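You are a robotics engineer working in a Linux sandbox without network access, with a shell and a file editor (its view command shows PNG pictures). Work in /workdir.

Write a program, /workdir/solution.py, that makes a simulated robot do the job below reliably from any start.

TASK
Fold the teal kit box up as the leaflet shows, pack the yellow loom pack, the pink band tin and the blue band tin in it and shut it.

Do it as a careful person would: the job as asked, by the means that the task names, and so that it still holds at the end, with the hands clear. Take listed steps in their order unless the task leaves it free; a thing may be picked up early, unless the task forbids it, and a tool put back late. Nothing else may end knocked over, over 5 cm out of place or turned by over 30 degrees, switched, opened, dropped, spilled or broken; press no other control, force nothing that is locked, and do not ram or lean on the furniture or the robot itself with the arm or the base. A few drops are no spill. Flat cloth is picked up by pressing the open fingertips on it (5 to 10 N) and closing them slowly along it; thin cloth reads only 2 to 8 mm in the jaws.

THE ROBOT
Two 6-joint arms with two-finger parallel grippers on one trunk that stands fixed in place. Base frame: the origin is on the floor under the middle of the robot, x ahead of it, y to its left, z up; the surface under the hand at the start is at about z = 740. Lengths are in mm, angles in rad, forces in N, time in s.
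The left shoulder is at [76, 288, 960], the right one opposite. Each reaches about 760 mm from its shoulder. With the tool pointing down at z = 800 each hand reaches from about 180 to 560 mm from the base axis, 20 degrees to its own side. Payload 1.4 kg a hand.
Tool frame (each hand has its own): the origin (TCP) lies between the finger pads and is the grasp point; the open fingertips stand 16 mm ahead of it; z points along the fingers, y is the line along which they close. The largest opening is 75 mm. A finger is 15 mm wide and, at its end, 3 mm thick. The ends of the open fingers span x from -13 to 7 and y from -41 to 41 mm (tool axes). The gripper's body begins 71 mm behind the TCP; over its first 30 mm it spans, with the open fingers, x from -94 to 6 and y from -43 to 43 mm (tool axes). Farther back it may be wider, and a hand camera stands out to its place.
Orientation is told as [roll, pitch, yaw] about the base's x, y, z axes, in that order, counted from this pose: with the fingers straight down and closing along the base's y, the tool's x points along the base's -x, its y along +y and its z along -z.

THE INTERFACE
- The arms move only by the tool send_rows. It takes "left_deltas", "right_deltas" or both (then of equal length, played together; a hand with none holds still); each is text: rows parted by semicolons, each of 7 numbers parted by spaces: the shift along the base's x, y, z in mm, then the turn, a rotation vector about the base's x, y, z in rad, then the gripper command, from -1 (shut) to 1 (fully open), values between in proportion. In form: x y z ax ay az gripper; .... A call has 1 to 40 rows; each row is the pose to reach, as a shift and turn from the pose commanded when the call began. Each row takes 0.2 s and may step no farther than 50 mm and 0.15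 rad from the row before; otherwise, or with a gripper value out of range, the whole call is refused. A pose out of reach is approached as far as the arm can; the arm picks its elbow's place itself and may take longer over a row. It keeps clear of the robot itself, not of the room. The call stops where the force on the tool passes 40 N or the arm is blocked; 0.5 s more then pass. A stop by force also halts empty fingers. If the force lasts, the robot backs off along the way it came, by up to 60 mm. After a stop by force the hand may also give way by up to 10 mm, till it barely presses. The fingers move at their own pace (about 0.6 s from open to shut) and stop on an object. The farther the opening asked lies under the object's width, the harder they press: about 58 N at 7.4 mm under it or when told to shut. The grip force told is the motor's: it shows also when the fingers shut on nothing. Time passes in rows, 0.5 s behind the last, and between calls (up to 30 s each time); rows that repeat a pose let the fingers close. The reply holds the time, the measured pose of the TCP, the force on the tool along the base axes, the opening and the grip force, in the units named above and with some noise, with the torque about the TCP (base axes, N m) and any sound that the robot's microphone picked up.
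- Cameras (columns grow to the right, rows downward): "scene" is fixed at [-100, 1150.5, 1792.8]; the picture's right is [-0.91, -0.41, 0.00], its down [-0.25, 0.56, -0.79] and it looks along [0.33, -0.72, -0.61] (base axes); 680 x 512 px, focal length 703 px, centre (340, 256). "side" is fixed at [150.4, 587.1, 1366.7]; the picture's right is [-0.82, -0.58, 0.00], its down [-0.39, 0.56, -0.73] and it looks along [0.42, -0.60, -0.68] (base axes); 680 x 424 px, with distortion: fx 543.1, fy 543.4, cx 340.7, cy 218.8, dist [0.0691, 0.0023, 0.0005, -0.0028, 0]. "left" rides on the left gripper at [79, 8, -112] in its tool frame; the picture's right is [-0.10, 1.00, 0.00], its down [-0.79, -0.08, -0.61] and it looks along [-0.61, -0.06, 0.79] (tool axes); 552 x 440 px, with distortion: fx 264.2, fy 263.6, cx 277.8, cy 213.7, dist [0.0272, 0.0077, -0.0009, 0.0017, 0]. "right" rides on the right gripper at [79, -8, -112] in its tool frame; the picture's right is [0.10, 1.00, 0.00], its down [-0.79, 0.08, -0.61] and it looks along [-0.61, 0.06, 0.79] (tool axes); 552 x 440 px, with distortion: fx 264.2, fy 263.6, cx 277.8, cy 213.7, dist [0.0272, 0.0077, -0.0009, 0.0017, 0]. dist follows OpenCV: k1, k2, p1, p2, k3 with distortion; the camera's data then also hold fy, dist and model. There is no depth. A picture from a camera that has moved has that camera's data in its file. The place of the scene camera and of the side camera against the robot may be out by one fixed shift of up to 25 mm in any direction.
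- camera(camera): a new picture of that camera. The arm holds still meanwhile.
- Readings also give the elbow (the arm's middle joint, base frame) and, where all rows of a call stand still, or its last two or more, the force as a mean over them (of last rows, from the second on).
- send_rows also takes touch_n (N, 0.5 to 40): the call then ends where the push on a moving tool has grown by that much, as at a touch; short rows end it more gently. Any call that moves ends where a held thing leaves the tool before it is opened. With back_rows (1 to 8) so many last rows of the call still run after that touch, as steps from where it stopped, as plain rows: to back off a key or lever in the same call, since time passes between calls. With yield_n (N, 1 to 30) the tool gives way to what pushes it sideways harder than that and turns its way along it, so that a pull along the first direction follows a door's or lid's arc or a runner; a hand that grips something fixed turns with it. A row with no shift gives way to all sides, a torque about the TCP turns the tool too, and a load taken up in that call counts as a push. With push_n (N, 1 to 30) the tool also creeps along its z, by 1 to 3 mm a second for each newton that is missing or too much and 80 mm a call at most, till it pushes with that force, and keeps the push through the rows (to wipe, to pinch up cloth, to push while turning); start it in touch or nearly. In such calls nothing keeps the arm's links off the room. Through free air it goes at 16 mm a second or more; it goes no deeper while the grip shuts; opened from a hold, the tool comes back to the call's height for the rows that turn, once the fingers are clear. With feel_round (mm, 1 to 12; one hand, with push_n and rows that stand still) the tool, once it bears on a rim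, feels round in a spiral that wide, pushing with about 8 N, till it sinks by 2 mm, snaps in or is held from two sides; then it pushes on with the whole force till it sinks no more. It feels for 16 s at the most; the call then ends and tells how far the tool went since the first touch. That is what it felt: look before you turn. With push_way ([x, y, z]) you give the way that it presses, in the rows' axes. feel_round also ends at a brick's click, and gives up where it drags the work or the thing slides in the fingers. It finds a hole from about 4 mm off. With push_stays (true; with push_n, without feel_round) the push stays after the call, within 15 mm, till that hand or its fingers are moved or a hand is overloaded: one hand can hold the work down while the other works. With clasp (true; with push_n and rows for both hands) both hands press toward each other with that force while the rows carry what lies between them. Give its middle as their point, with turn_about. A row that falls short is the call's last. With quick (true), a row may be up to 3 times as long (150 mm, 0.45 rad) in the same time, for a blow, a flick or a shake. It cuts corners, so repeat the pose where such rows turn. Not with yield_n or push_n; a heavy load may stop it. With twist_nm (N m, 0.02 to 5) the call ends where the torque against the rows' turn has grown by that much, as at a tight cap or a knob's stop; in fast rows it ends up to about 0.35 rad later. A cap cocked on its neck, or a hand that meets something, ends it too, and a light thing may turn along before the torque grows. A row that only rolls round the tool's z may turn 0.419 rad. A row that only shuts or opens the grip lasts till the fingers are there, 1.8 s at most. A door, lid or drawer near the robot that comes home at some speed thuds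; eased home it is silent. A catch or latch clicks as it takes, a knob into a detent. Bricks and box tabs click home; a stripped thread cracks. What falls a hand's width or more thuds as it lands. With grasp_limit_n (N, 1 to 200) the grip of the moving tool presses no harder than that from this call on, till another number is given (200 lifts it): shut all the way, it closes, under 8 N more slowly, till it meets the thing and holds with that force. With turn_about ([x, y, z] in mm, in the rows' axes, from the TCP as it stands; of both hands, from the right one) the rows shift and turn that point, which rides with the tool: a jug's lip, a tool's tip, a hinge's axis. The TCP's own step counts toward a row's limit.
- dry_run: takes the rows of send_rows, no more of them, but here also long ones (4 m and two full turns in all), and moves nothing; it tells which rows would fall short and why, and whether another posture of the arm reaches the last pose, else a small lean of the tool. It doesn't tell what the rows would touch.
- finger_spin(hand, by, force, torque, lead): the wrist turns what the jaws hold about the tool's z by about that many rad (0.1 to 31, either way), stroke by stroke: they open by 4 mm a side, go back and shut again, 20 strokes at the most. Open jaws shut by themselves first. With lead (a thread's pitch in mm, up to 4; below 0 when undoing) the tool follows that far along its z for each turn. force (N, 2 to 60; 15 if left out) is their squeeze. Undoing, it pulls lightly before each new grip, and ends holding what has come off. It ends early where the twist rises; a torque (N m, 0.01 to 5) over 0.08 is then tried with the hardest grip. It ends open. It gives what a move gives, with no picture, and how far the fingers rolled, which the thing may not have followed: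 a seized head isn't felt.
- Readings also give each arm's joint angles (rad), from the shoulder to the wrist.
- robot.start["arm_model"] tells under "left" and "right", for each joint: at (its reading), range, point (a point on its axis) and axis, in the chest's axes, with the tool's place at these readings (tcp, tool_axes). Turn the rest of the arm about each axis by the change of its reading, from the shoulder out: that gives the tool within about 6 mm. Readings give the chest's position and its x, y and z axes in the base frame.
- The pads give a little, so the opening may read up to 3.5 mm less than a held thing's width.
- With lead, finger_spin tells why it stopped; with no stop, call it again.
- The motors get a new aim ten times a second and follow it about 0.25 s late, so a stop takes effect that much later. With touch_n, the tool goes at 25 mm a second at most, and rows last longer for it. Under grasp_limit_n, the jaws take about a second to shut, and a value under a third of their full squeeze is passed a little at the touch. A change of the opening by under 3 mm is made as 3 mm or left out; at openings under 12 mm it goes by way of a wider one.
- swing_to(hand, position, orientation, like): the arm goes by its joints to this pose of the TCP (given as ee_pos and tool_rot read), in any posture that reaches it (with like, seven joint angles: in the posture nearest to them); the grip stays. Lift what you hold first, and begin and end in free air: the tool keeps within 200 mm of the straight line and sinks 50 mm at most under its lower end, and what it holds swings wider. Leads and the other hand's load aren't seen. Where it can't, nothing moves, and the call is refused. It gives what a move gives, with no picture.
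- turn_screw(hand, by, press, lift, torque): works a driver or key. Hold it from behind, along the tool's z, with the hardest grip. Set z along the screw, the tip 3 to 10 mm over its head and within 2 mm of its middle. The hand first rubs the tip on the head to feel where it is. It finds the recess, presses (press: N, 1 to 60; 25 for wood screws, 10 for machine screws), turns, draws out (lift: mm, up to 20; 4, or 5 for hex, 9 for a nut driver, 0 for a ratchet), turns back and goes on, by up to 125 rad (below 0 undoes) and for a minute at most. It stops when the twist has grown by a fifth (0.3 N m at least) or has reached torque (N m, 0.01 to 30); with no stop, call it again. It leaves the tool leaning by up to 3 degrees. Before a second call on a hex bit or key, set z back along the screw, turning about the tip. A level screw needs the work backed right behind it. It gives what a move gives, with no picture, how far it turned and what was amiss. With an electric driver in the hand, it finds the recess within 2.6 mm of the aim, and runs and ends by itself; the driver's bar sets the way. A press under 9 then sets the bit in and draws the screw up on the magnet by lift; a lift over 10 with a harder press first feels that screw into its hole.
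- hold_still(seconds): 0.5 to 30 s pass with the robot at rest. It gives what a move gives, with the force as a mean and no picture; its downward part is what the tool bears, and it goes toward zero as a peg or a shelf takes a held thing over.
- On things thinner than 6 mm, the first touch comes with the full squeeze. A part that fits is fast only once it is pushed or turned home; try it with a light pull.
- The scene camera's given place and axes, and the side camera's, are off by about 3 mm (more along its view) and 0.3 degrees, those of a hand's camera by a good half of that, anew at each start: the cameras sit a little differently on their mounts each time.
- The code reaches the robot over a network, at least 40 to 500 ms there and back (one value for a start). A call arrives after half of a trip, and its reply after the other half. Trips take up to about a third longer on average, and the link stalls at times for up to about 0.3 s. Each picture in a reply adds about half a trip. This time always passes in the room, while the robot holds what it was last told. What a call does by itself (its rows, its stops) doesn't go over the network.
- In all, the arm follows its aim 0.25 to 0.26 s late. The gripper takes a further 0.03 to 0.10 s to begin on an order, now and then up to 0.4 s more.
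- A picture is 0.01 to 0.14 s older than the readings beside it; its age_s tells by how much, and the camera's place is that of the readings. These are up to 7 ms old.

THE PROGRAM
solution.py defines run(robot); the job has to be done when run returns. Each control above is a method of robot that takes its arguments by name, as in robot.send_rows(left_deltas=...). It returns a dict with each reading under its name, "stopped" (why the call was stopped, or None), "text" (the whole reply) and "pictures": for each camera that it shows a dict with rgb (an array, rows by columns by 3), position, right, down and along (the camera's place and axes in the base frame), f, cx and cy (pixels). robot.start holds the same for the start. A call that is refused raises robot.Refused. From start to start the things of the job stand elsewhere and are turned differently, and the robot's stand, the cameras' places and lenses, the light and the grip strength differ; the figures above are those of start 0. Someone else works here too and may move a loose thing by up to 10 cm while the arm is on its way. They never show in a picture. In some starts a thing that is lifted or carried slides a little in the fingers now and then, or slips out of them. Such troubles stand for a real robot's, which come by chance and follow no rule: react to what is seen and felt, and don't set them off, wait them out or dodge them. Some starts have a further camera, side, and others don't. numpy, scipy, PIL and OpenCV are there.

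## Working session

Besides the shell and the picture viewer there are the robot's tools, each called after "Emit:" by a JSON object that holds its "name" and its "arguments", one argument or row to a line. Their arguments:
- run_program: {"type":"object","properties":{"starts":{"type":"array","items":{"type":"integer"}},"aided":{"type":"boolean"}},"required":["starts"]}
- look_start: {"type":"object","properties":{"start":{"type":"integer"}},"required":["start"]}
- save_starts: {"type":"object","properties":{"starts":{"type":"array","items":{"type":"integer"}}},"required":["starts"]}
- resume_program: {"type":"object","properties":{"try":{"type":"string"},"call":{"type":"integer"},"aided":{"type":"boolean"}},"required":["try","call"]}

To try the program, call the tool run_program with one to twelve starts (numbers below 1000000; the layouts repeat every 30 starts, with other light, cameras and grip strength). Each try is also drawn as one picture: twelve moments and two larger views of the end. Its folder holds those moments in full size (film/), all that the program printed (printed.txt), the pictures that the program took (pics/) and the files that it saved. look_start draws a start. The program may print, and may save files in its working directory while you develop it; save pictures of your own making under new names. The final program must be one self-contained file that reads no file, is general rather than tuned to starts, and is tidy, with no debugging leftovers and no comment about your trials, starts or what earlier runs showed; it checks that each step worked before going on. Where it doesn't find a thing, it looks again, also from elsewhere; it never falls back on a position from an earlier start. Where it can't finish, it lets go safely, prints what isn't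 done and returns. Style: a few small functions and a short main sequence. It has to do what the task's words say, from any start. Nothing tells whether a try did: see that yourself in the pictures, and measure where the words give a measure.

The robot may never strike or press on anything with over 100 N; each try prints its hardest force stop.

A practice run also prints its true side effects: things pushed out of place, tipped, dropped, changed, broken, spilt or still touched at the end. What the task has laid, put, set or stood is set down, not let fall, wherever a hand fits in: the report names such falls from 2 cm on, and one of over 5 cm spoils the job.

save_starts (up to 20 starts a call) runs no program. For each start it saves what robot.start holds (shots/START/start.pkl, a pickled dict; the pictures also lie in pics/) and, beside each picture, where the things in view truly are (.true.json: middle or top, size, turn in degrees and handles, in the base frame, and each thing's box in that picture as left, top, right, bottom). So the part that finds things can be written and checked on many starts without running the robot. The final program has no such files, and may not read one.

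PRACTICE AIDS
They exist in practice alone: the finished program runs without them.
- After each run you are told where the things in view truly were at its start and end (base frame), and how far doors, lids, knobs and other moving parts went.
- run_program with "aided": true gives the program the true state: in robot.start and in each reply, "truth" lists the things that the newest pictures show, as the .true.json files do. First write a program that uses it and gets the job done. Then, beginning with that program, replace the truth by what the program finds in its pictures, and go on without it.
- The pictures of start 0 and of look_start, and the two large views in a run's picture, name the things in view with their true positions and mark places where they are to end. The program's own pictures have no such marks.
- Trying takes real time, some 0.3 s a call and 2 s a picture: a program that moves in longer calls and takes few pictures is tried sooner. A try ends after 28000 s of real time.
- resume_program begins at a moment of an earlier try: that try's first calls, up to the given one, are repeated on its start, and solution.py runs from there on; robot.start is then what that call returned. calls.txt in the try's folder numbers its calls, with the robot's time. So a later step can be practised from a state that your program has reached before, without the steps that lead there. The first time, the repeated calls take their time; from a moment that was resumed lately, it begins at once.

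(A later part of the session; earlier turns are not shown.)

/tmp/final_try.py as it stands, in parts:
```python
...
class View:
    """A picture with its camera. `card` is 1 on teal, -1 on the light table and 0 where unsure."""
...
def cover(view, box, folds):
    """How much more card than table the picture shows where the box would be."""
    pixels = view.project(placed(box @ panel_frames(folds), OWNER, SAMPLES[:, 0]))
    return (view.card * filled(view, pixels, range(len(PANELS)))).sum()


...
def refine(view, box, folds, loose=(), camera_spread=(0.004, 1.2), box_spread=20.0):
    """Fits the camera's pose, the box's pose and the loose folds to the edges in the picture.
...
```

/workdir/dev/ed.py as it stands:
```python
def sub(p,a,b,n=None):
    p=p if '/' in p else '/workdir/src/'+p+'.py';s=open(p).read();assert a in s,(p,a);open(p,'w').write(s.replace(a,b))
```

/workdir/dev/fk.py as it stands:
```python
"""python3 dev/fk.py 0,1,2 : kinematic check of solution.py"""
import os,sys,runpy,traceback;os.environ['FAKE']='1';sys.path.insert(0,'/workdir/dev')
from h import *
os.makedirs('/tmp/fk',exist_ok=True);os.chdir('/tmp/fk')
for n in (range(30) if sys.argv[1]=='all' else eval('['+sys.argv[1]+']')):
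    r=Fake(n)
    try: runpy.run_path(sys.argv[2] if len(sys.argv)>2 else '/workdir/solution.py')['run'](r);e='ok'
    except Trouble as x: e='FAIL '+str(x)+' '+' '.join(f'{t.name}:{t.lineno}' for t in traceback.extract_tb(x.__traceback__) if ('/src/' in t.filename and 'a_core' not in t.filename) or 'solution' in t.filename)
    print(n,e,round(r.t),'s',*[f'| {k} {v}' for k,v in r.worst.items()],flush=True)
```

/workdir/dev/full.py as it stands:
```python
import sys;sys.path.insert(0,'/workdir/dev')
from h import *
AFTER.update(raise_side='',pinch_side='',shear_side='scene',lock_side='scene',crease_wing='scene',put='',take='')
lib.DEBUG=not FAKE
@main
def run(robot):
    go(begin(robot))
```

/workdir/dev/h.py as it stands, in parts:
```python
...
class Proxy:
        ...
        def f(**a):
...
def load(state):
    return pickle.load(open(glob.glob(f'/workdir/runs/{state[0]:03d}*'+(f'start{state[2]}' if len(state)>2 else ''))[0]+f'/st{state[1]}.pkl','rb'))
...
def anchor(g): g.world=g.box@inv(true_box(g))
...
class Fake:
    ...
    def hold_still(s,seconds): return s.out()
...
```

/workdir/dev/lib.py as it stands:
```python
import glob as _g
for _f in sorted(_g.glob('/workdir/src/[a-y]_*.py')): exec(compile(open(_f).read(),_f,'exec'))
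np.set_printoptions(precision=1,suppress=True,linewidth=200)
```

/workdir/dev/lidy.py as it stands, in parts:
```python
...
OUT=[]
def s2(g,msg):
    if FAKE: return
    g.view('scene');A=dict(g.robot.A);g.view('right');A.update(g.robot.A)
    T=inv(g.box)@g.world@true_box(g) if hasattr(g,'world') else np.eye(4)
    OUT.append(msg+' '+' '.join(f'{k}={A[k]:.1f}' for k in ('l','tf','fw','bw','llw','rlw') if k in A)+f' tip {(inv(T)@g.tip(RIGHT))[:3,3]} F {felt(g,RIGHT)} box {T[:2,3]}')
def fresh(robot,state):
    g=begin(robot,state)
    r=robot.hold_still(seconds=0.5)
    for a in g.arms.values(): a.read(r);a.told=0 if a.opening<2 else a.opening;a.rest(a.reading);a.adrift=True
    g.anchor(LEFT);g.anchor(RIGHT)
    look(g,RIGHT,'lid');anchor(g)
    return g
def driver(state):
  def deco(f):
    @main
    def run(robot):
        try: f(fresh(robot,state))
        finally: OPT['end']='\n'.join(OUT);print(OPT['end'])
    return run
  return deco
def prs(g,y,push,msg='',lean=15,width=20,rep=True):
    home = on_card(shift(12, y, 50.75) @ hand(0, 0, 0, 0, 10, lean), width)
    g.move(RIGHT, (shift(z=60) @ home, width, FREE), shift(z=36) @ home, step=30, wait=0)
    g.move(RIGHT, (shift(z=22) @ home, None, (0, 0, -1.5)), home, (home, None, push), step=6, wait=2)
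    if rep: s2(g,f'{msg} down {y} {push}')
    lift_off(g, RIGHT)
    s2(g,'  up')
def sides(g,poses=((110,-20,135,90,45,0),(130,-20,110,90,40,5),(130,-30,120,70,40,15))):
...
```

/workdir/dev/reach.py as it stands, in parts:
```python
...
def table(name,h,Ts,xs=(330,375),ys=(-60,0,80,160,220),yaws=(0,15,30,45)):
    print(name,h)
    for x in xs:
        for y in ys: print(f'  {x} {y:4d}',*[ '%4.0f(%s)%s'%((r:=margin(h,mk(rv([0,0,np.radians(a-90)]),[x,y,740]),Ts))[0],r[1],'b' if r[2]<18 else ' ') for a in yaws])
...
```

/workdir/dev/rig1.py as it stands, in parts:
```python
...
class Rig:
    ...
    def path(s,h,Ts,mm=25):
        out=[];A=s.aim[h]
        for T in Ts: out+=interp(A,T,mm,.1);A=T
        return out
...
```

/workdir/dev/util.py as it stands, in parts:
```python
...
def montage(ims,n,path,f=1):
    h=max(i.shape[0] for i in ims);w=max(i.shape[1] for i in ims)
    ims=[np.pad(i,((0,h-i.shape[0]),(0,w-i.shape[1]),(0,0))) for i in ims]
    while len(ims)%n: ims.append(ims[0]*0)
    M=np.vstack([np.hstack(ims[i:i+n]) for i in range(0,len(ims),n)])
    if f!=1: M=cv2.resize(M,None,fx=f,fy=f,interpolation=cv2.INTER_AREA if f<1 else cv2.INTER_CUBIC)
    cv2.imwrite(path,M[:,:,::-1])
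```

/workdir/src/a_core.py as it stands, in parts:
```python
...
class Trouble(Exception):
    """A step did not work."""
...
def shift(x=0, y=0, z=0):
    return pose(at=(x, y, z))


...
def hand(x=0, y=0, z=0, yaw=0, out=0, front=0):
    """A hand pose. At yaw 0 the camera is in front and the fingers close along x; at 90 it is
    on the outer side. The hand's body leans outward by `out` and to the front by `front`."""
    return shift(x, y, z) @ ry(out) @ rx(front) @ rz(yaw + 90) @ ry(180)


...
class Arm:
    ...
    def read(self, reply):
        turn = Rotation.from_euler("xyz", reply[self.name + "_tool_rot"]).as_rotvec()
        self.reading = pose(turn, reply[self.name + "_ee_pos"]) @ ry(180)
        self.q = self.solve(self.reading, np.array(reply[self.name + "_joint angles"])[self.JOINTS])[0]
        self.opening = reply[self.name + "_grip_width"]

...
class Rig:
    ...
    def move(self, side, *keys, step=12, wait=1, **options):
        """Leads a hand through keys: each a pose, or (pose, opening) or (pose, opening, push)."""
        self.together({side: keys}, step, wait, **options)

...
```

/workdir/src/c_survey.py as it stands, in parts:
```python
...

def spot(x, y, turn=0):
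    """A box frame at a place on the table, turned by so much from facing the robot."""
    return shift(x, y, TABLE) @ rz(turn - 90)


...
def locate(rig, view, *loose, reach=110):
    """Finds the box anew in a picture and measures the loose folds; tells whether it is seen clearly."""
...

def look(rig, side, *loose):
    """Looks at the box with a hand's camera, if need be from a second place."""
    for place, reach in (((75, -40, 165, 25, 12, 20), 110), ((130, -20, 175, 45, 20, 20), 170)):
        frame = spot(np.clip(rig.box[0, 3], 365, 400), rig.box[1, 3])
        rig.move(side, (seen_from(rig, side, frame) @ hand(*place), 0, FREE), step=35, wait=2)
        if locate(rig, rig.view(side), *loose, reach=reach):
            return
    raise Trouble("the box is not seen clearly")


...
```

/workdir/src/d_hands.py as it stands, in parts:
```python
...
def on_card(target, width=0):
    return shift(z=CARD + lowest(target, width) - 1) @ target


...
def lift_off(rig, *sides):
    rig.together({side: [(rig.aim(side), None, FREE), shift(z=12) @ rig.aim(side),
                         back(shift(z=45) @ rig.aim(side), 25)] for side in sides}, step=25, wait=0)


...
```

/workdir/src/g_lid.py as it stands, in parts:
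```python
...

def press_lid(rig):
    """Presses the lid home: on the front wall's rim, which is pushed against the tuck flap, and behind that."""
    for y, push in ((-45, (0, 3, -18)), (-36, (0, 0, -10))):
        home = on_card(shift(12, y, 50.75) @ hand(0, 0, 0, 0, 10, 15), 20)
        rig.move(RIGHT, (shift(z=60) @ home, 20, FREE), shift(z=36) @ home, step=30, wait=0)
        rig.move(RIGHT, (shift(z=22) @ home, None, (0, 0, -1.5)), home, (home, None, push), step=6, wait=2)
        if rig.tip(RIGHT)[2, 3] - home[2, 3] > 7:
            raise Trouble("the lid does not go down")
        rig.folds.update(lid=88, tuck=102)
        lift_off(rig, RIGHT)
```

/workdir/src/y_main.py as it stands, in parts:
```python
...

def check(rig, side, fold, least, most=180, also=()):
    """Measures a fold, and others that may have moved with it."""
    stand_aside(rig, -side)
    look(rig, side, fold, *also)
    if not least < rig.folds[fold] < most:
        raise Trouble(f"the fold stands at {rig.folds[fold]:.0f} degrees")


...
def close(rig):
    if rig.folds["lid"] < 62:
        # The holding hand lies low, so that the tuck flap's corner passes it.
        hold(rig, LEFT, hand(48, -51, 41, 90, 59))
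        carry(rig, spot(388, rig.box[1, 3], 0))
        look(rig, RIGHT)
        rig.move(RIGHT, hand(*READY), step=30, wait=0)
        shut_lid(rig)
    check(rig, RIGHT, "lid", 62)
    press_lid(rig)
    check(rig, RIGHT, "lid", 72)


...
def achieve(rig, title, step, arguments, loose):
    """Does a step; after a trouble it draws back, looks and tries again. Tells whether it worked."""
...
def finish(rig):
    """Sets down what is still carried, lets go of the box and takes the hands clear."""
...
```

Emit:
{"name": "resume_program", "arguments": {
  "try": "174_start435",
  "call": 581,
  "aided": true
}}

```text
start 435: the program ran to its end; ended at 882 s after 6 calls; force stops 0; side effects: none; picture: runs/177_start435/film.png
truly, at the start (base frame, mm): teal kit box middle [307.0, 38.0, 741.0], turned -106.0 degrees; yellow loom pack middle [382.0, -238.0, 758.0], turned -12.0 degrees; teal kit box inside top [311.0, 37.0, 742.0], turned -106.0 degrees; pink band tin middle [352.0, -385.0, 757.0], turned -12.0 degrees; blue band tin middle [367.0, -311.0, 757.0], turned -12.0 degrees; teal kit box front wall middle [234.0, 59.0, 741.0], turned to 0.0 degrees (shut 90.0, open 0.0); teal kit box right outer wall middle [277.0, -68.0, 741.0], turned to -0.0 degrees (shut 90.0, open 0.0); teal kit box right front ear middle [207.0, -43.0, 741.0], turned to -0.0 degrees (shut 90.0, open 0.0); teal kit box right wall top middle [269.0, -95.0, 741.0], turned to -0.0 degrees (shut 90.0, open 0.0); teal kit box back wall middle [380.0, 18.0, 741.0], turned to -0.0 degrees (shut 90.0, open 0.0); teal kit box right back ear middle [350.0, -83.0, 741.0], turned to 0.0 degrees (shut 90.0, open 0.0); teal kit box right inner wall middle [262.0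, -120.0, 741.0], turned to -0.0 degrees (shut 90.0, open 0.0); teal kit box left outer wall middle [337.0, 145.0, 741.0], turned to -0.0 degrees (shut 90.0, open 0.0); teal kit box left front ear middle [264.0, 160.0, 741.0], turned to -0.0 degrees (shut 90.0, open 0.0); teal kit box left back ear middle [407.0, 120.0, 741.0], turned to 0.0 degrees (shut 90.0, open 0.0); teal kit box left wall top middle [344.0, 172.0, 741.0], turned to -0.0 degrees (shut 90.0, open 0.0)
truly, at the end (base frame, mm): teal kit box right wall top middle [386.0, -22.0, 791.0], turned to 93.6 degrees (shut 90.0, open 0.0); teal kit box right lid wing middle [386.0, -15.0, 771.0], turned to 92.9 degrees (shut 90.0, open 0.0); teal kit box right front ear middle [357.0, -21.0, 765.0], turned to 89.4 degrees (shut 90.0, open 0.0); teal kit box lid middle [391.0, 61.0, 789.0], turned to 91.1 degrees (shut 90.0, open 0.0); teal kit box right inner wall middle [387.0, -19.0, 766.0], turned to 85.6 degrees (shut 90.0, open 0.0); teal kit box right outer wall middle [386.0, -25.0, 766.0], turned to 89.5 degrees (shut 90.0, open 0.0); teal kit box front wall middle [340.0, 64.0, 766.0], turned to 89.2 degrees (shut 90.0, open 0.0); teal kit box tuck flap middle [342.0, 64.0, 765.0], turned to 88.5 degrees (shut 90.0, open 0.0); teal kit box back wall middle [441.0, 59.0, 766.0], turned to 91.3 degrees (shut 90.0, open 0.0); teal kit box left wall top middle [395.0, 145.0, 791.0], turned to 94.7 degrees (shut 90.0, open 0.0); teal kit box left lid wing middle [394.0, 138.0, 771.0], turned to 92.9 degrees (shut 90.0, open 0.0); teal kit box left inner wall middle [395.0, 142.0, 766.0], turned to 84.5 degrees (shut 90.0, open 0.0); teal kit box left outer wall middle [395.0, 147.0, 766.0], turned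 to 89.5 degrees (shut 90.0, open 0.0); party goods board middle [367.0, -311.0, 744.0], turned -12.0 degrees; kit box leaflet middle [647.0, 148.0, 873.0], turned -86.0 degrees; yellow tie-dyed t-shirt middle [506.0, 621.0, 774.0], its own corners (two of the hem, then the upper outer ends) [[585.0, 629.0, 742.0], [514.0, 618.0, 741.0], [457.0, 719.0, 741.0], [560.0, 546.0, 741.0]], the middle of its top edge [418.0, 645.0, 748.0], 20% lying open
truly, parts that move: teal kit box front wall turns from 90 (shut) to 0 (open) degrees: 0 at the start, 0 to 89.2 on the way, 89.2 at the end; teal kit box right outer wall turns from 90 (shut) to 0 (open) degrees: -0 at the start, -0 to 89.5 on the way, 89.5 at the end; teal kit box right front ear turns from 90 (shut) to 0 (open) degrees: -0 at the start, -0 to 89.4 on the way, 89.4 at the end; teal kit box right wall top turns from 90 (shut) to 0 (open) degrees: -0 at the start, -0 to 93.6 on the way, 93.6 at the end; teal kit box back wall turns from 90 (shut) to 0 (open) degrees: -0 at the start, -0 to 91.3 on the way, 91.3 at the end; teal kit box right back ear turns from 90 (shut) to 0 (open) degrees: 0 at the start, 0 to 0 on the way, 0 at the end; teal kit box right inner wall turns from 90 (shut) to 0 (open) degrees: -0 at the start, -0 to 85.6 on the way, 85.6 at the end; teal kit box left outer wall turns from 90 (shut) to 0 (open) degrees: -0 at the start, -0 to 89.5 on the way, 89.5 at the end
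KeyError 'teal kit box'
```

```bash
cd /workdir; python3 - <<'E'
s=open('dev/lidy.py').read()
s=s.replace("    look(g,RIGHT,'lid');anchor(g)\n","    d,_,g.robot.truth=load((176,628,435));g.world=d['world'];g.box=d['box']\n")
open('dev/lidy.py','w').write(s)
E
```

```text
(no output)
```

Emit:
{"name": "resume_program", "arguments": {
  "try": "174_start435",
  "call": 581,
  "aided": true
}}

```text
start 435: the program ran to its end; ended at 1047 s after 131 calls; force stops 0; side effects: none; picture: runs/178_start435/film.png
truly, at the start (base frame, mm): teal kit box middle [307.0, 38.0, 741.0], turned -106.0 degrees; yellow loom pack middle [382.0, -238.0, 758.0], turned -12.0 degrees; teal kit box inside top [311.0, 37.0, 742.0], turned -106.0 degrees; pink band tin middle [352.0, -385.0, 757.0], turned -12.0 degrees; blue band tin middle [367.0, -311.0, 757.0], turned -12.0 degrees; teal kit box front wall middle [234.0, 59.0, 741.0], turned to 0.0 degrees (shut 90.0, open 0.0); teal kit box right outer wall middle [277.0, -68.0, 741.0], turned to -0.0 degrees (shut 90.0, open 0.0); teal kit box right front ear middle [207.0, -43.0, 741.0], turned to -0.0 degrees (shut 90.0, open 0.0); teal kit box right wall top middle [269.0, -95.0, 741.0], turned to -0.0 degrees (shut 90.0, open 0.0); teal kit box back wall middle [380.0, 18.0, 741.0], turned to -0.0 degrees (shut 90.0, open 0.0); teal kit box right back ear middle [350.0, -83.0, 741.0], turned to 0.0 degrees (shut 90.0, open 0.0); teal kit box right inner wall middle [262.0, -120.0, 741.0], turned to -0.0 degrees (shut 90.0, open 0.0); teal kit box left outer wall middle [337.0, 145.0, 741.0], turned to -0.0 degrees (shut 90.0, open 0.0); teal kit box left front ear middle [264.0, 160.0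, 741.0], turned to -0.0 degrees (shut 90.0, open 0.0); teal kit box left back ear middle [407.0, 120.0, 741.0], turned to 0.0 degrees (shut 90.0, open 0.0); teal kit box left wall top middle [344.0, 172.0, 741.0], turned to -0.0 degrees (shut 90.0, open 0.0)
truly, at the end (base frame, mm): yellow loom pack middle [412.0, 65.0, 752.0], turned 2.0 degrees; teal kit box inside top [429.0, 66.0, 742.0], turned -88.0 degrees; blue band tin middle [401.0, 25.0, 751.0], turned 113.0 degrees; teal kit box right wall top middle [428.0, -18.0, 791.0], turned to 93.5 degrees (shut 90.0, open 0.0); teal kit box right lid wing middle [424.0, -11.0, 780.0], turned to 92.8 degrees (shut 90.0, open 0.0); teal kit box right outer wall middle [428.0, -20.0, 766.0], turned to 89.5 degrees (shut 90.0, open 0.0); teal kit box right inner wall middle [428.0, -15.0, 766.0], turned to 85.6 degrees (shut 90.0, open 0.0); teal kit box tuck flap middle [376.0, 64.0, 782.0], turned to 97.2 degrees (shut 90.0, open 0.0); teal kit box lid middle [425.0, 66.0, 798.0], turned to 81.0 degrees (shut 90.0, open 0.0); teal kit box front wall middle [373.0, 64.0, 766.0], turned to 89.2 degrees (shut 90.0, open 0.0); teal kit box back wall middle [475.0, 68.0, 766.0], turned to 91.4 degrees (shut 90.0, open 0.0); teal kit box left lid wing middle [418.0, 142.0, 780.0], turned to 92.9 degrees (shut 90.0, open 0.0); teal kit box left wall top middle [421.0, 150.0, 791.0], turned to 94.7 degrees (shut 90.0, open 0.0); teal kit box left outer wall middle [421.0, 152.0, 766.0], turned to 89.5 degrees (shut 90.0, open 0.0); party goods board middle [367.0, -311.0, 744.0], turned -12.0 degrees; kit box leaflet middle [647.0, 148.0, 873.0], turned -86.0 degrees
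truly, parts that move: teal kit box front wall turns from 90 (shut) to 0 (open) degrees: 0 at the start, 0 to 89.4 on the way, 89.2 at the end; teal kit box right outer wall turns from 90 (shut) to 0 (open) degrees: -0 at the start, -0 to 89.5 on the way, 89.5 at the end; teal kit box right front ear turns from 90 (shut) to 0 (open) degrees: -0 at the start, -0 to 89.4 on the way, 89.4 at the end; teal kit box right wall top turns from 90 (shut) to 0 (open) degrees: -0 at the start, -0 to 93.6 on the way, 93.5 at the end; teal kit box back wall turns from 90 (shut) to 0 (open) degrees: -0 at the start, -0 to 91.6 on the way, 91.4 at the end; teal kit box right back ear turns from 90 (shut) to 0 (open) degrees: 0 at the start, 0 to 0 on the way, 0 at the end; teal kit box right inner wall turns from 90 (shut) to 0 (open) degrees: -0 at the start, -0 to 85.6 on the way, 85.6 at the end; teal kit box left outer wall turns from 90 (shut) to 0 (open) degrees: -0 at the start, -0 to 89.5 on the way, 89.5 at the end
start l=91.1 tf=88.5 fw=89.2 bw=91.3 llw=92.9 rlw=92.9 tip [ 75.2 -43.5 165.1] F [ 0.1  0.1 -0.1] box [0. 0.]
   views True 138.2 | True 85.3 | True 88.0
 down -36 (0, 0, -10) l=91.1 tf=88.4 fw=89.2 bw=91.3 llw=92.9 rlw=92.9 tip [ 16.9 -38.7  51.6] F [-0.3  0.  -9.4] box [0. 0.]
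  up l=91.1 tf=88.4 fw=89.2 bw=91.3 llw=92.9 rlw=92.9 tip [ 17.4 -42.  121.1] F [ 0.2 -0.3  0.9] box [0. 0.]
 down -36 (0, -3, -10) l=90.9 tf=88.7 fw=88.9 bw=91.5 llw=92.9 rlw=92.9 tip [ 16.5 -42.6  51.2] F [-0.1 -2.6 -9.5] box [0. 0.]
  up l=90.9 tf=88.6 fw=89.0 bw=91.4 llw=92.9 rlw=92.9 tip [ 17.2 -43.  121.6] F [ 0.2 -0.1  0.7] box [0. 0.]
   views True 138.1 | True 85.1 | True 87.9
 down -41 (0, 3, -18) l=91.5 tf=88.0 fw=89.3 bw=90.9 llw=92.9 rlw=92.9 tip [ 19.5 -43.3  49.9] F [ -0.2   2.6 -17. ] box [0. 0.]
  up l=80.6 tf=97.3 fw=89.4 bw=90.9 llw=92.9 rlw=92.9 tip [ 16.1 -45.7 121.7] F [ 0.1 -0.3  1. ] box [0. 0.]
 down -45 (0, -3, -18) l=90.8 tf=88.7 fw=87.7 bw=91.6 llw=92.9 rlw=92.9 tip [ 31.8 -85.   34.4] F [  1.2  -0.5 -13.4] box [0. 0.]
  up l=80.8 tf=97.3 fw=89.2 bw=91.4 llw=92.9 rlw=92.8 tip [ 14.7 -52.  122.6] F [ 0.2 -0.   0.7] box [0. 0.]
   views True 143.4 | True 116.2 | True 81.7
 down -49 (0, 3, -18) l=80.8 tf=97.3 fw=89.2 bw=91.4 llw=92.9 rlw=92.8 tip [  60.1 -104.2    3.4] F [ 0.5 -0.1 -0.1] box [-6.8 33.7]
  up l=80.8 tf=97.3 fw=89.2 bw=91.4 llw=92.9 rlw=92.8 tip [ 17.5 -91.  123.7] F [-0.4 -0.3 -0.2] box [-6.8 33.7]
 down -45 (0, -3, -18) l=80.8 tf=97.3 fw=89.2 bw=91.4 llw=92.9 rlw=92.8 tip [  64.8 -134.3    3. ] F [ 0.3 -1.  -2. ] box [-6.8 33.7]
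  up l=80.8 tf=97.3 fw=89.2 bw=91.4 llw=92.9 rlw=92.8 tip [ 15.6 -86.3 122.4] F [0.1 0.2 0.5] box [-6.8 33.7]
 down -53 (0, 3, -18) l=80.8 tf=97.3 fw=89.2 bw=91.4 llw=92.9 rlw=92.8 tip [  62.1 -108.2    3.5] F [ 0.5 -0.2 -0.1] box [-6.8 33.7]
  up l=80.8 tf=97.3 fw=89.2 bw=91.4 llw=92.9 rlw=92.8 tip [ 18.  -94.1 123. ] F [-0.3 -0.3 -0. ] box [-6.8 33.7]
 down -45 (0, -3, -18) l=80.8 tf=97.3 fw=89.2 bw=91.4 llw=92.9 rlw=92.8 tip [  62.7 -135.2    2.9] F [ 0.6 -0.9 -1.7] box [-6.8 33.7]
  up l=80.8 tf=97.3 fw=89.2 bw=91.4 llw=92.9 rlw=92.8 tip [ 15.3 -87.9 121.2] F [0.4 0.2 0.9] box [-6.8 33.7]
 down -45 (0, 3, -18) l=81.0 tf=97.2 fw=89.2 bw=91.4 llw=92.9 rlw=92.8 tip [ 58.9 -98.8   3.1] F [ 0.7  0.2 -0.2] box [-6.8 33.7]
  up l=81.0 tf=97.2 fw=89.2 bw=91.4 llw=92.9 rlw=92.8 tip [ 16.2 -87.1 124.3] F [-0.3 -0.  -0.2] box [-6.8 33.7]
   views True 143.3 | True 116.3 | True 81.9
```

```bash
cd /workdir; python3 - <<'E'
import glob,cv2,numpy as np,pickle,re,sys
sys.path.insert(0,'dev')
from h import *
fs=sorted(glob.glob('runs/178_start435/v*.pkl'),key=lambda f:int(re.findall(r'v(\d+)',f)[0]))
print([f.split('/')[-1] for f in fs])
ims=[]
for i in (1,2,3,15,16,17):
    d=pickle.load(open(fs[i],'rb'));ims.append(d[4]['right']['rgb'])
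util.montage(ims,3,'/tmp/a.png')
E
```

```text
['v588.pkl', 'v591.pkl', 'v594.pkl', 'v617.pkl', 'v620.pkl', 'v623.pkl', 'v646.pkl', 'v649.pkl', 'v652.pkl', 'v705.pkl', 'v708.pkl', 'v711.pkl']Traceback (most recent call last):
  File "<stdin>", line 8, in <module>
IndexError: list index out of range
```

View /tmp/a.png

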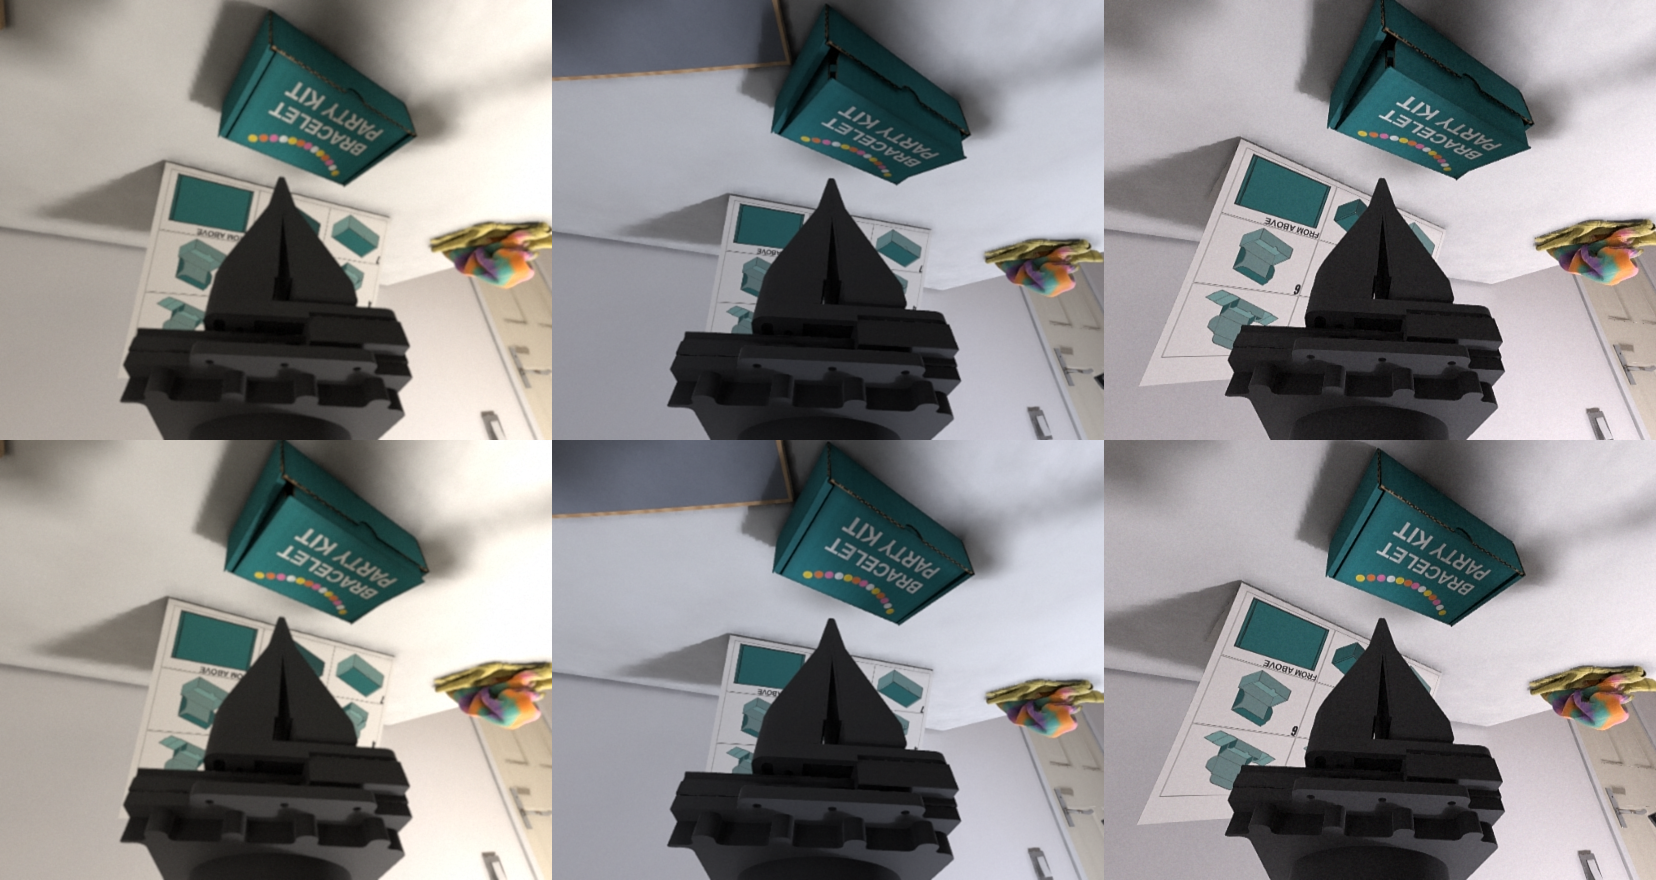

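```bash
cd /workdir; python3 - <<'E'
import glob,cv2,numpy as np,pickle,re,sys
sys.path.insert(0,'dev')
from h import *
fs=sorted(glob.glob('runs/178_start435/v*.pkl'),key=lambda f:int(re.findall(r'v(\d+)',f)[0]))
ims=[]
for i in (0,1,2,6,7,8):
    d=pickle.load(open(fs[i],'rb'));ims.append(d[4]['right']['rgb'])
util.montage(ims,3,'/tmp/a.png')
E
```

```text
(no output)
```

View /tmp/a.png

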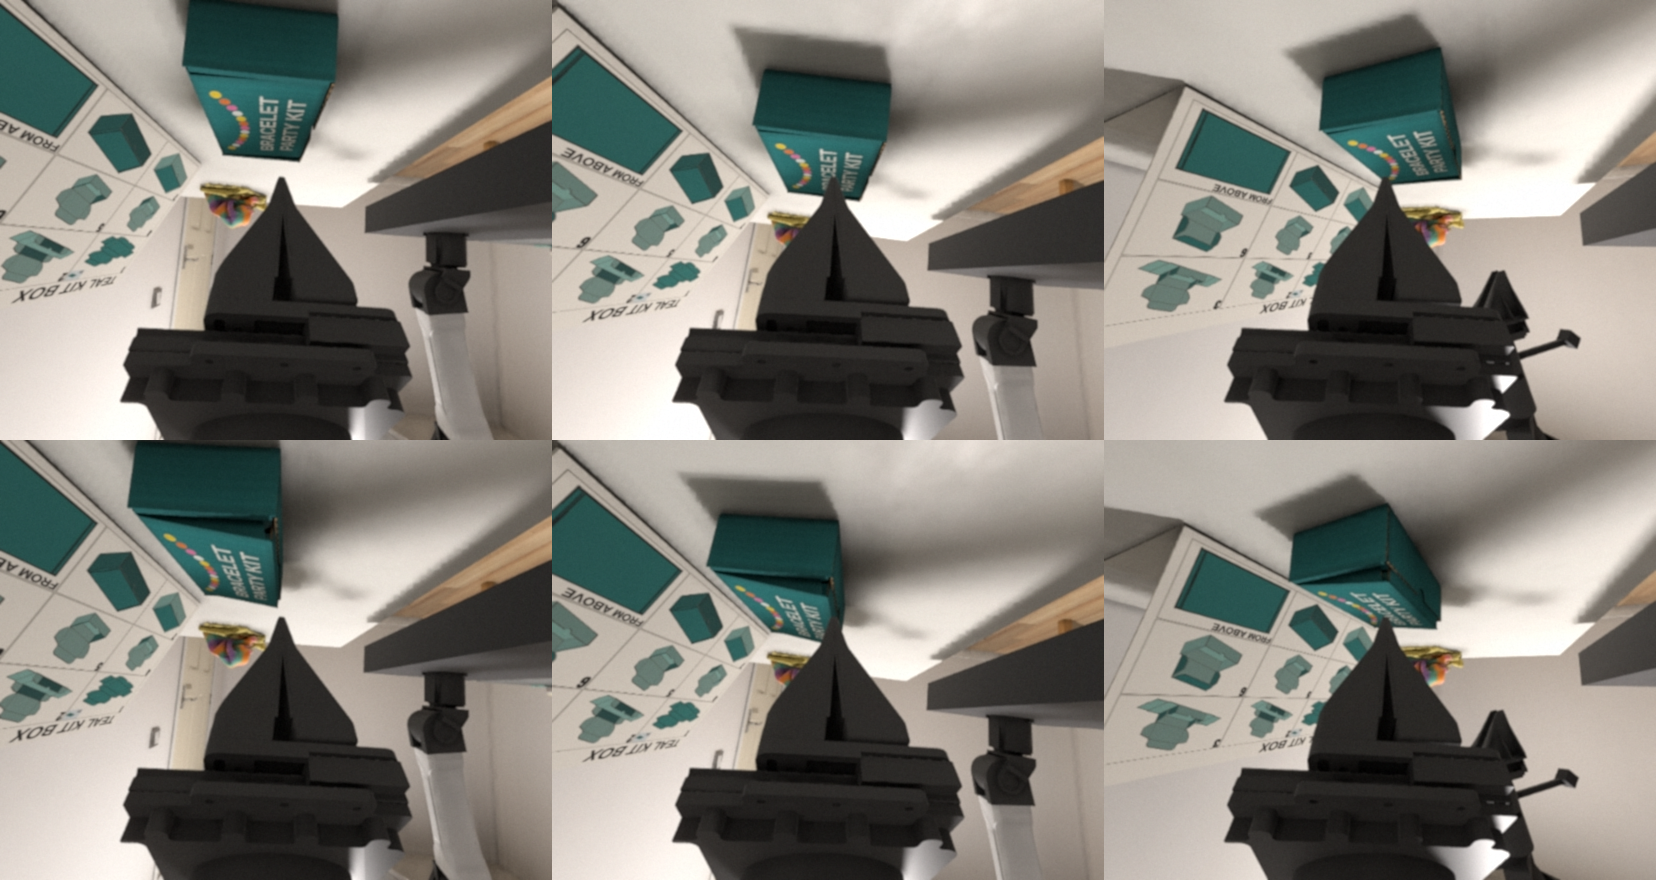

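```bash
cd /workdir; python3 - <<'E'
import sys
sys.path.insert(0,'dev')
from ed import sub
sub('c_survey','max(range(-50, 140, 3), key=lambda angle: cover(view, box, {**folds, name: angle}))','max(range(-50, 92 if name == "lid" else 140, 3),\n                              key=lambda angle: cover(view, box, {**folds, name: angle}))')
E
cat > solution.py <<'E'
import sys;sys.path.insert(0,'/workdir/dev')
from lidy import *
P=((128,-15,130,90,45,0),(140,-25,125,80,45,10),(110,-10,110,90,45,0))
@driver((174,581,435))
def run(g):
    for i,(y,p) in enumerate(((-28,(0,-3,-10)),(-28,(0,-2,-10)),(-28,(0,-4,-15)),(-18,(0,-3,-12)),(-28,(0,-5,-20)))):
        prs(g,-34,(0,3,-18),'LOOSEN',rep=False)
        if i<1: sides(g,P)
        prs(g,y,p)
        if i<1: sides(g,P)
    g.robot.hold_still(seconds=20);s2(g,'later')
E
```

```text
(no output)
```

Emit:
{"name": "resume_program", "arguments": {
  "try": "174_start435",
  "call": 581,
  "aided": true
}}

```text
start 435: the program ran to its end; ended at 1045 s after 114 calls; force stops 0; side effects: none; picture: runs/179_start435/film.png
truly, at the start (base frame, mm): teal kit box middle [307.0, 38.0, 741.0], turned -106.0 degrees; yellow loom pack middle [382.0, -238.0, 758.0], turned -12.0 degrees; teal kit box inside top [311.0, 37.0, 742.0], turned -106.0 degrees; pink band tin middle [352.0, -385.0, 757.0], turned -12.0 degrees; blue band tin middle [367.0, -311.0, 757.0], turned -12.0 degrees; teal kit box front wall middle [234.0, 59.0, 741.0], turned to 0.0 degrees (shut 90.0, open 0.0); teal kit box right outer wall middle [277.0, -68.0, 741.0], turned to -0.0 degrees (shut 90.0, open 0.0); teal kit box right front ear middle [207.0, -43.0, 741.0], turned to -0.0 degrees (shut 90.0, open 0.0); teal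 kit box right wall top middle [269.0, -95.0, 741.0], turned to -0.0 degrees (shut 90.0, open 0.0); teal kit box back wall middle [380.0, 18.0, 741.0], turned to -0.0 degrees (shut 90.0, open 0.0); teal kit box right back ear middle [350.0, -83.0, 741.0], turned to 0.0 degrees (shut 90.0, open 0.0); teal kit box right inner wall middle [262.0, -120.0, 741.0], turned to -0.0 degrees (shut 90.0, open 0.0); teal kit box left outer wall middle [337.0, 145.0, 741.0], turned to -0.0 degrees (shut 90.0, open 0.0); teal kit box left front ear middle [264.0, 160.0, 741.0], turned to -0.0 degrees (shut 90.0, open 0.0); teal kit box left back ear middle [407.0, 120.0, 741.0], turned to 0.0 degrees (shut 90.0, open 0.0); teal kit box left wall top middle [344.0, 172.0, 741.0], turned to -0.0 degrees (shut 90.0, open 0.0)
truly, at the end (base frame, mm): teal kit box lid middle [392.0, 62.0, 789.0], turned to 90.9 degrees (shut 90.0, open 0.0); teal kit box front wall middle [340.0, 65.0, 766.0], turned to 89.1 degrees (shut 90.0, open 0.0); teal kit box tuck flap middle [342.0, 65.0, 765.0], turned to 88.6 degrees (shut 90.0, open 0.0); teal kit box right wall top middle [387.0, -22.0, 791.0], turned to 93.6 degrees (shut 90.0, open 0.0); teal kit box right lid wing middle [386.0, -14.0, 771.0], turned to 92.9 degrees (shut 90.0, open 0.0); teal kit box right front ear middle [358.0, -20.0, 765.0], turned to 89.4 degrees (shut 90.0, open 0.0); teal kit box right inner wall middle [387.0, -19.0, 766.0], turned to 85.6 degrees (shut 90.0, open 0.0); teal kit box right outer wall middle [387.0, -24.0, 766.0], turned to 89.5 degrees (shut 90.0, open 0.0); teal kit box left wall top middle [396.0, 146.0, 791.0], turned to 94.6 degrees (shut 90.0, open 0.0); teal kit box back wall middle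 [442.0, 59.0, 766.0], turned to 91.4 degrees (shut 90.0, open 0.0); teal kit box left lid wing middle [395.0, 139.0, 771.0], turned to 92.9 degrees (shut 90.0, open 0.0); teal kit box left inner wall middle [396.0, 143.0, 766.0], turned to 84.5 degrees (shut 90.0, open 0.0); teal kit box left outer wall middle [396.0, 148.0, 766.0], turned to 89.5 degrees (shut 90.0, open 0.0); kit box leaflet middle [647.0, 148.0, 873.0], turned -86.0 degrees; party goods board middle [367.0, -311.0, 744.0], turned -12.0 degrees; yellow tie-dyed t-shirt middle [506.0, 621.0, 774.0], its own corners (two of the hem, then the upper outer ends) [[585.0, 629.0, 742.0], [514.0, 618.0, 741.0], [457.0, 719.0, 741.0], [560.0, 546.0, 741.0]], the middle of its top edge [418.0, 645.0, 748.0], 20% lying open
truly, parts that move: teal kit box front wall turns from 90 (shut) to 0 (open) degrees: 0 at the start, 0 to 89.4 on the way, 89.1 at the end; teal kit box right outer wall turns from 90 (shut) to 0 (open) degrees: -0 at the start, -0 to 89.5 on the way, 89.5 at the end; teal kit box right front ear turns from 90 (shut) to 0 (open) degrees: -0 at the start, -0 to 89.4 on the way, 89.4 at the end; teal kit box right wall top turns from 90 (shut) to 0 (open) degrees: -0 at the start, -0 to 93.6 on the way, 93.6 at the end; teal kit box back wall turns from 90 (shut) to 0 (open) degrees: -0 at the start, -0 to 91.6 on the way, 91.4 at the end; teal kit box right back ear turns from 90 (shut) to 0 (open) degrees: 0 at the start, 0 to 0 on the way, 0 at the end; teal kit box right inner wall turns from 90 (shut) to 0 (open) degrees: -0 at the start, -0 to 85.6 on the way, 85.6 at the end; teal kit box left outer wall turns from 90 (shut) to 0 (open) degrees: -0 at the start, -0 to 89.5 on the way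, 89.5 at the end
  up l=80.8 tf=97.2 fw=89.4 bw=90.9 llw=92.9 rlw=92.9 tip [ 16.9 -42.  122.7] F [0.2 0.1 0.2] box [0. 0.]
   views True 82.6 | True 81.6 | True 81.3
 down -28 (0, -3, -10) l=90.9 tf=88.6 fw=89.0 bw=91.5 llw=92.9 rlw=92.9 tip [ 17.2 -36.   51.2] F [-0.2 -2.4 -9.6] box [-1.  -0.1]
  up l=91.0 tf=88.5 fw=89.1 bw=91.3 llw=92.9 rlw=92.9 tip [ 18.5 -35.7 121.6] F [ 0.2 -0.1  0.5] box [-1.  -0.1]
   views True 86.9 | True 88.1 | True 87.2
  up l=81.2 tf=96.9 fw=89.4 bw=90.9 llw=92.9 rlw=92.9 tip [ 19.7 -40.  121.1] F [ 0.  -0.5  0.8] box [-1.  -0.1]
 down -28 (0, -2, -10) l=91.2 tf=88.3 fw=89.3 bw=91.2 llw=92.9 rlw=92.9 tip [ 17.8 -34.5  51.3] F [-0.2 -1.6 -9.6] box [-1.  -0.1]
  up l=90.4 tf=89.1 fw=89.3 bw=91.2 llw=92.9 rlw=92.9 tip [ 17.4 -34.7 122.8] F [0.  0.2 0.3] box [-1.  -0.1]
  up l=81.1 tf=97.0 fw=89.4 bw=90.9 llw=92.9 rlw=92.9 tip [ 19.7 -40.9 123.1] F [-0.2 -0.2 -0. ] box [-1.  -0.1]
 down -28 (0, -4, -15) l=90.9 tf=88.6 fw=88.9 bw=91.6 llw=92.9 rlw=92.9 tip [ 18.8 -36.8  50.6] F [ -0.1  -3.5 -14.8] box [-1.  -0.1]
  up l=91.0 tf=88.5 fw=89.1 bw=91.4 llw=92.9 rlw=92.9 tip [ 17.1 -34.6 121.8] F [0.2 0.2 0.7] box [-1.  -0.1]
  up l=81.1 tf=97.0 fw=89.4 bw=90.9 llw=92.9 rlw=92.9 tip [ 18.9 -39.3 122.7] F [-0.1 -0.2  0.2] box [-1.  -0.1]
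 down -18 (0, -3, -12) l=91.0 tf=88.5 fw=89.0 bw=91.5 llw=92.9 rlw=92.9 tip [ 17.5 -26.6  51.3] F [ -0.2  -2.3 -11.8] box [-1.  -0.1]
  up l=91.0 tf=88.5 fw=89.1 bw=91.3 llw=92.9 rlw=92.9 tip [ 17.3 -25.7 121.8] F [0.2 0.3 0.6] box [-1.1  0.9]
  up l=80.9 tf=97.1 fw=89.4 bw=90.9 llw=92.9 rlw=92.9 tip [ 19.5 -40.6 123.8] F [-0.4 -0.2 -0.2] box [-1.1  0.9]
 down -28 (0, -5, -20) l=90.9 tf=88.6 fw=88.9 bw=91.6 llw=92.9 rlw=92.9 tip [ 20.  -38.9  49. ] F [ -0.1  -4.  -17.1] box [-1.1  0.9]
  up l=90.9 tf=88.6 fw=89.1 bw=91.4 llw=92.9 rlw=92.9 tip [ 17.4 -36.2 122.6] F [-0.   0.3  0.4] box [-1.1  0.9]
later l=90.9 tf=88.6 fw=89.1 bw=91.4 llw=92.9 rlw=92.9 tip [ 17.4 -36.2 122.6] F [-0.   0.3  0.4] box [-1.1  0.9]
```

```bash
cd /workdir; python3 - <<'E'
import sys,re
sys.path.insert(0,'dev')
from ed import sub
s=open('src/g_lid.py').read()
i=s.index('def press_lid(rig):')
s=s[:i]+'''def press_lid(rig):
    """Presses the lid home and draws it forward, which wedges its tuck flap against the front wall."""
    home = on_card(shift(12, -22, 50.75) @ hand(0, 0, 0, 0, 10, 15), 20)
    rig.move(RIGHT, (shift(z=60) @ home, 20, FREE), shift(z=36) @ home, step=30, wait=0)
    rig.move(RIGHT, (shift(z=22) @ home, None, (0, 0, -1.5)), home, (home, None, (0, -4, -15)), step=6, wait=2)
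    if rig.tip(RIGHT)[2, 3] - home[2, 3] > 7:
        raise Trouble("the lid does not go down")
    rig.folds.update(lid=88, tuck=102)
    lift_off(rig, RIGHT)
'''
open('src/g_lid.py','w').write(s)
sub('c_survey','''def look(rig, side, *loose):
    """Looks at the box with a hand's camera, if need be from a second place."""
    for place, reach in (((75, -40, 165, 25, 12, 20), 110), ((130, -20, 175, 45, 20, 20), 170)):
''','''def look(rig, side, *loose, places=ABOVE):
    """Looks at the box with a hand's camera, if need be from a second place."""
    for place, reach in zip(places, (110, 170)):
''')
sub('c_survey','def spot(x, y, turn=0):','''# Where a hand stands to look at the box. From beside it, a lid that is ajar shows against the table.
ABOVE = (75, -40, 165, 25, 12, 20), (130, -20, 175, 45, 20, 20)
BESIDE = (140, -25, 125, 80, 45, 10), (110, -10, 110, 90, 45, 0)


def spot(x, y, turn=0):''')
sub('y_main','def check(rig, side, fold, least, most=180, also=()):','def check(rig, side, fold, least, most=180, also=(), places=ABOVE):')
sub('y_main','    look(rig, side, fold, *also)\n','    look(rig, side, fold, *also, places=places)\n')
sub('y_main','check(rig, RIGHT, "lid", 72)','check(rig, RIGHT, "lid", 84.5, places=BESIDE)')
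E
head -12 src/c_survey.py; cat > /tmp/t.py <<'E'
import glob,cv2,numpy as np,pickle,re,sys
sys.path.insert(0,'/workdir/dev')
import lib;from lib import *
import util
for run in ('178','179'):
  fs=sorted(glob.glob(f'/workdir/runs/{run}_start435/v*.pkl'),key=lambda f:int(re.findall(r'v(\d+)',f)[0]))
  for f in fs:
    pose_,box,folds,truth,pics,world=pickle.load(open(f,'rb'))
    v=View(pics['right']);v.pose=pose_
    if pose_[2,3]>935 : continue
    class G: pass
    res=[]
    for off in (shift(),shift(5,-5)@rz(2),shift(-6,6)@rz(-3)):
        g=G();g.box=box@off;g.folds=dict(folds,lid=88,tuck=102)
        ok=locate(g,v,'lid');n=refine(v,g.box,g.folds,('lid',))[3]
        res.append(f"{ok} {g.folds['lid']:.1f} n{n}")
    print(f[-22:],(inv(box)@pose_)[:3,3],[t['now'] for t in truth if t['name']=='teal kit box lid'],res)
E
python3 /tmp/t.py
```

```text
# ---------------------------------------------------------------- finding the blank

# Where a hand stands to look at the box. From beside it, a lid that is ajar shows against the table.
ABOVE = (75, -40, 165, 25, 12, 20), (130, -20, 175, 45, 20, 20)
BESIDE = (140, -25, 125, 80, 45, 10), (110, -10, 110, 90, 45, 0)


def spot(x, y, turn=0):
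    """A box frame at a place on the table, turned by so much from facing the robot."""
    return shift(x, y, TABLE) @ rz(turn - 90)
/178_start435/v588.pkl [255.3 -11.6 168.3] [91.1] ['True 86.4 n386', 'True 86.4 n385', 'True 86.5 n386']
/178_start435/v591.pkl [270.9 -21.9 155.2] [91.1] ['True 85.3 n363', 'True 85.3 n363', 'True 85.3 n363']
/178_start435/v594.pkl [263.8 -80.  160.9] [91.1] ['True 88.0 n365', 'True 88.0 n366', 'True 88.0 n365']
/178_start435/v617.pkl [255.2 -11.8 169.4] [90.9] ['True 86.5 n387', 'True 86.5 n387', 'True 86.5 n387']
/178_start435/v620.pkl [271.6 -22.4 157.1] [90.9] ['True 85.1 n351', 'True 85.1 n352', 'True 85.1 n352']
/178_start435/v623.pkl [263.7 -81.3 160.2] [90.9] ['True 87.9 n355', 'True 87.9 n357', 'True 87.9 n357']
/178_start435/v646.pkl [254.4  -9.8 169.6] [80.8] ['True 81.6 n316', 'True 81.6 n315', 'True 81.6 n315']
/178_start435/v649.pkl [272.2 -22.1 156. ] [80.8] ['True 81.3 n251', 'True 81.2 n251', 'True 81.2 n251']
/178_start435/v652.pkl [263.9 -81.6 160.2] [80.8] ['True 81.7 n234', 'True 81.7 n234', 'True 81.7 n234']
/178_start435/v705.pkl [255.5 -11.2 169.4] [81.0] ['True 81.9 n314', 'True 81.9 n314', 'True 81.9 n314']
/178_start435/v708.pkl [271.9 -23.1 156.4] [81.0] ['True 81.6 n254', 'True 81.6 n254', 'True 81.6 n254']
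/178_start435/v711.pkl [264.3 -82.1 160.5] [81.0] ['True 81.9 n259', 'True 81.9 n259', 'True 81.9 n259']
/179_start435/v594.pkl [272.8  -6.1 163. ] [80.8] ['True 82.6 n340', 'True 82.6 n340', 'True 82.6 n339']
/179_start435/v597.pkl [281.8 -52.2 156.5] [80.8] ['True 81.6 n290', 'True 81.6 n290', 'True 81.6 n291']
/179_start435/v600.pkl [254.   -1.1 142.6] [80.8] ['True 81.2 n290', 'True 81.5 n292', 'True 81.2 n295']
/179_start435/v613.pkl [272.6  -6.8 163.4] [91.0] ['True 86.9 n417', 'True 86.9 n418', 'True 86.8 n417']
/179_start435/v616.pkl [282.5 -52.1 156.7] [91.0] ['True 88.1 n383', 'True 88.1 n383', 'True 88.1 n383']
/179_start435/v619.pkl [255.2  -1.4 144.8] [91.0] ['True 87.2 n413', 'True 87.2 n413', 'True 87.2 n413']
```

```bash
cd /workdir; for n in 11 21 5 14; do (timeout 500 python3 dev/fk.py $n /workdir/dev/full.py 2>&1 | tail -3) & done; wait
cat > solution.py <<'E'
import sys;sys.path.insert(0,'/workdir/dev')
from lidy import *
@driver((174,581,435))
def run(g):
    prs(g,-34,(0,3,-18),'LOOSEN',rep=False)
    _p=lib.press_lid;n=[0]
    def p(g):
        n[0]+=1
        if n[0]>1: _p(g)
    lib.press_lid=p
    g.folds['lid']=88
    OUT.append(str(achieve(g,*STEPS[13]))+f" seen {g.folds['lid']:.1f}");finish(g);s2(g,'end')
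E
```

```text
21 ok 673 s | shear_side:107l wrist43 | shear_side:114l wrist43 | lock_side:127l wrist65 | lock_side:128l wrist60 | lift_off:30l wrist60
11 ok 692 s | shear_side:107l wrist37 | shear_side:114l wrist37 | lock_side:127l wrist60 | lock_side:128l wrist55 | lift_off:30l wrist55
14 ok 683 s | shear_side:107l wrist37 | shear_side:114l wrist37 | lock_side:127l wrist60 | lock_side:128l wrist55 | lift_off:30l wrist55
5 ok 668 s | shear_side:107l wrist37 | shear_side:114l wrist37 | lock_side:127l wrist60 | lock_side:128l wrist55 | lift_off:30l wrist55
```

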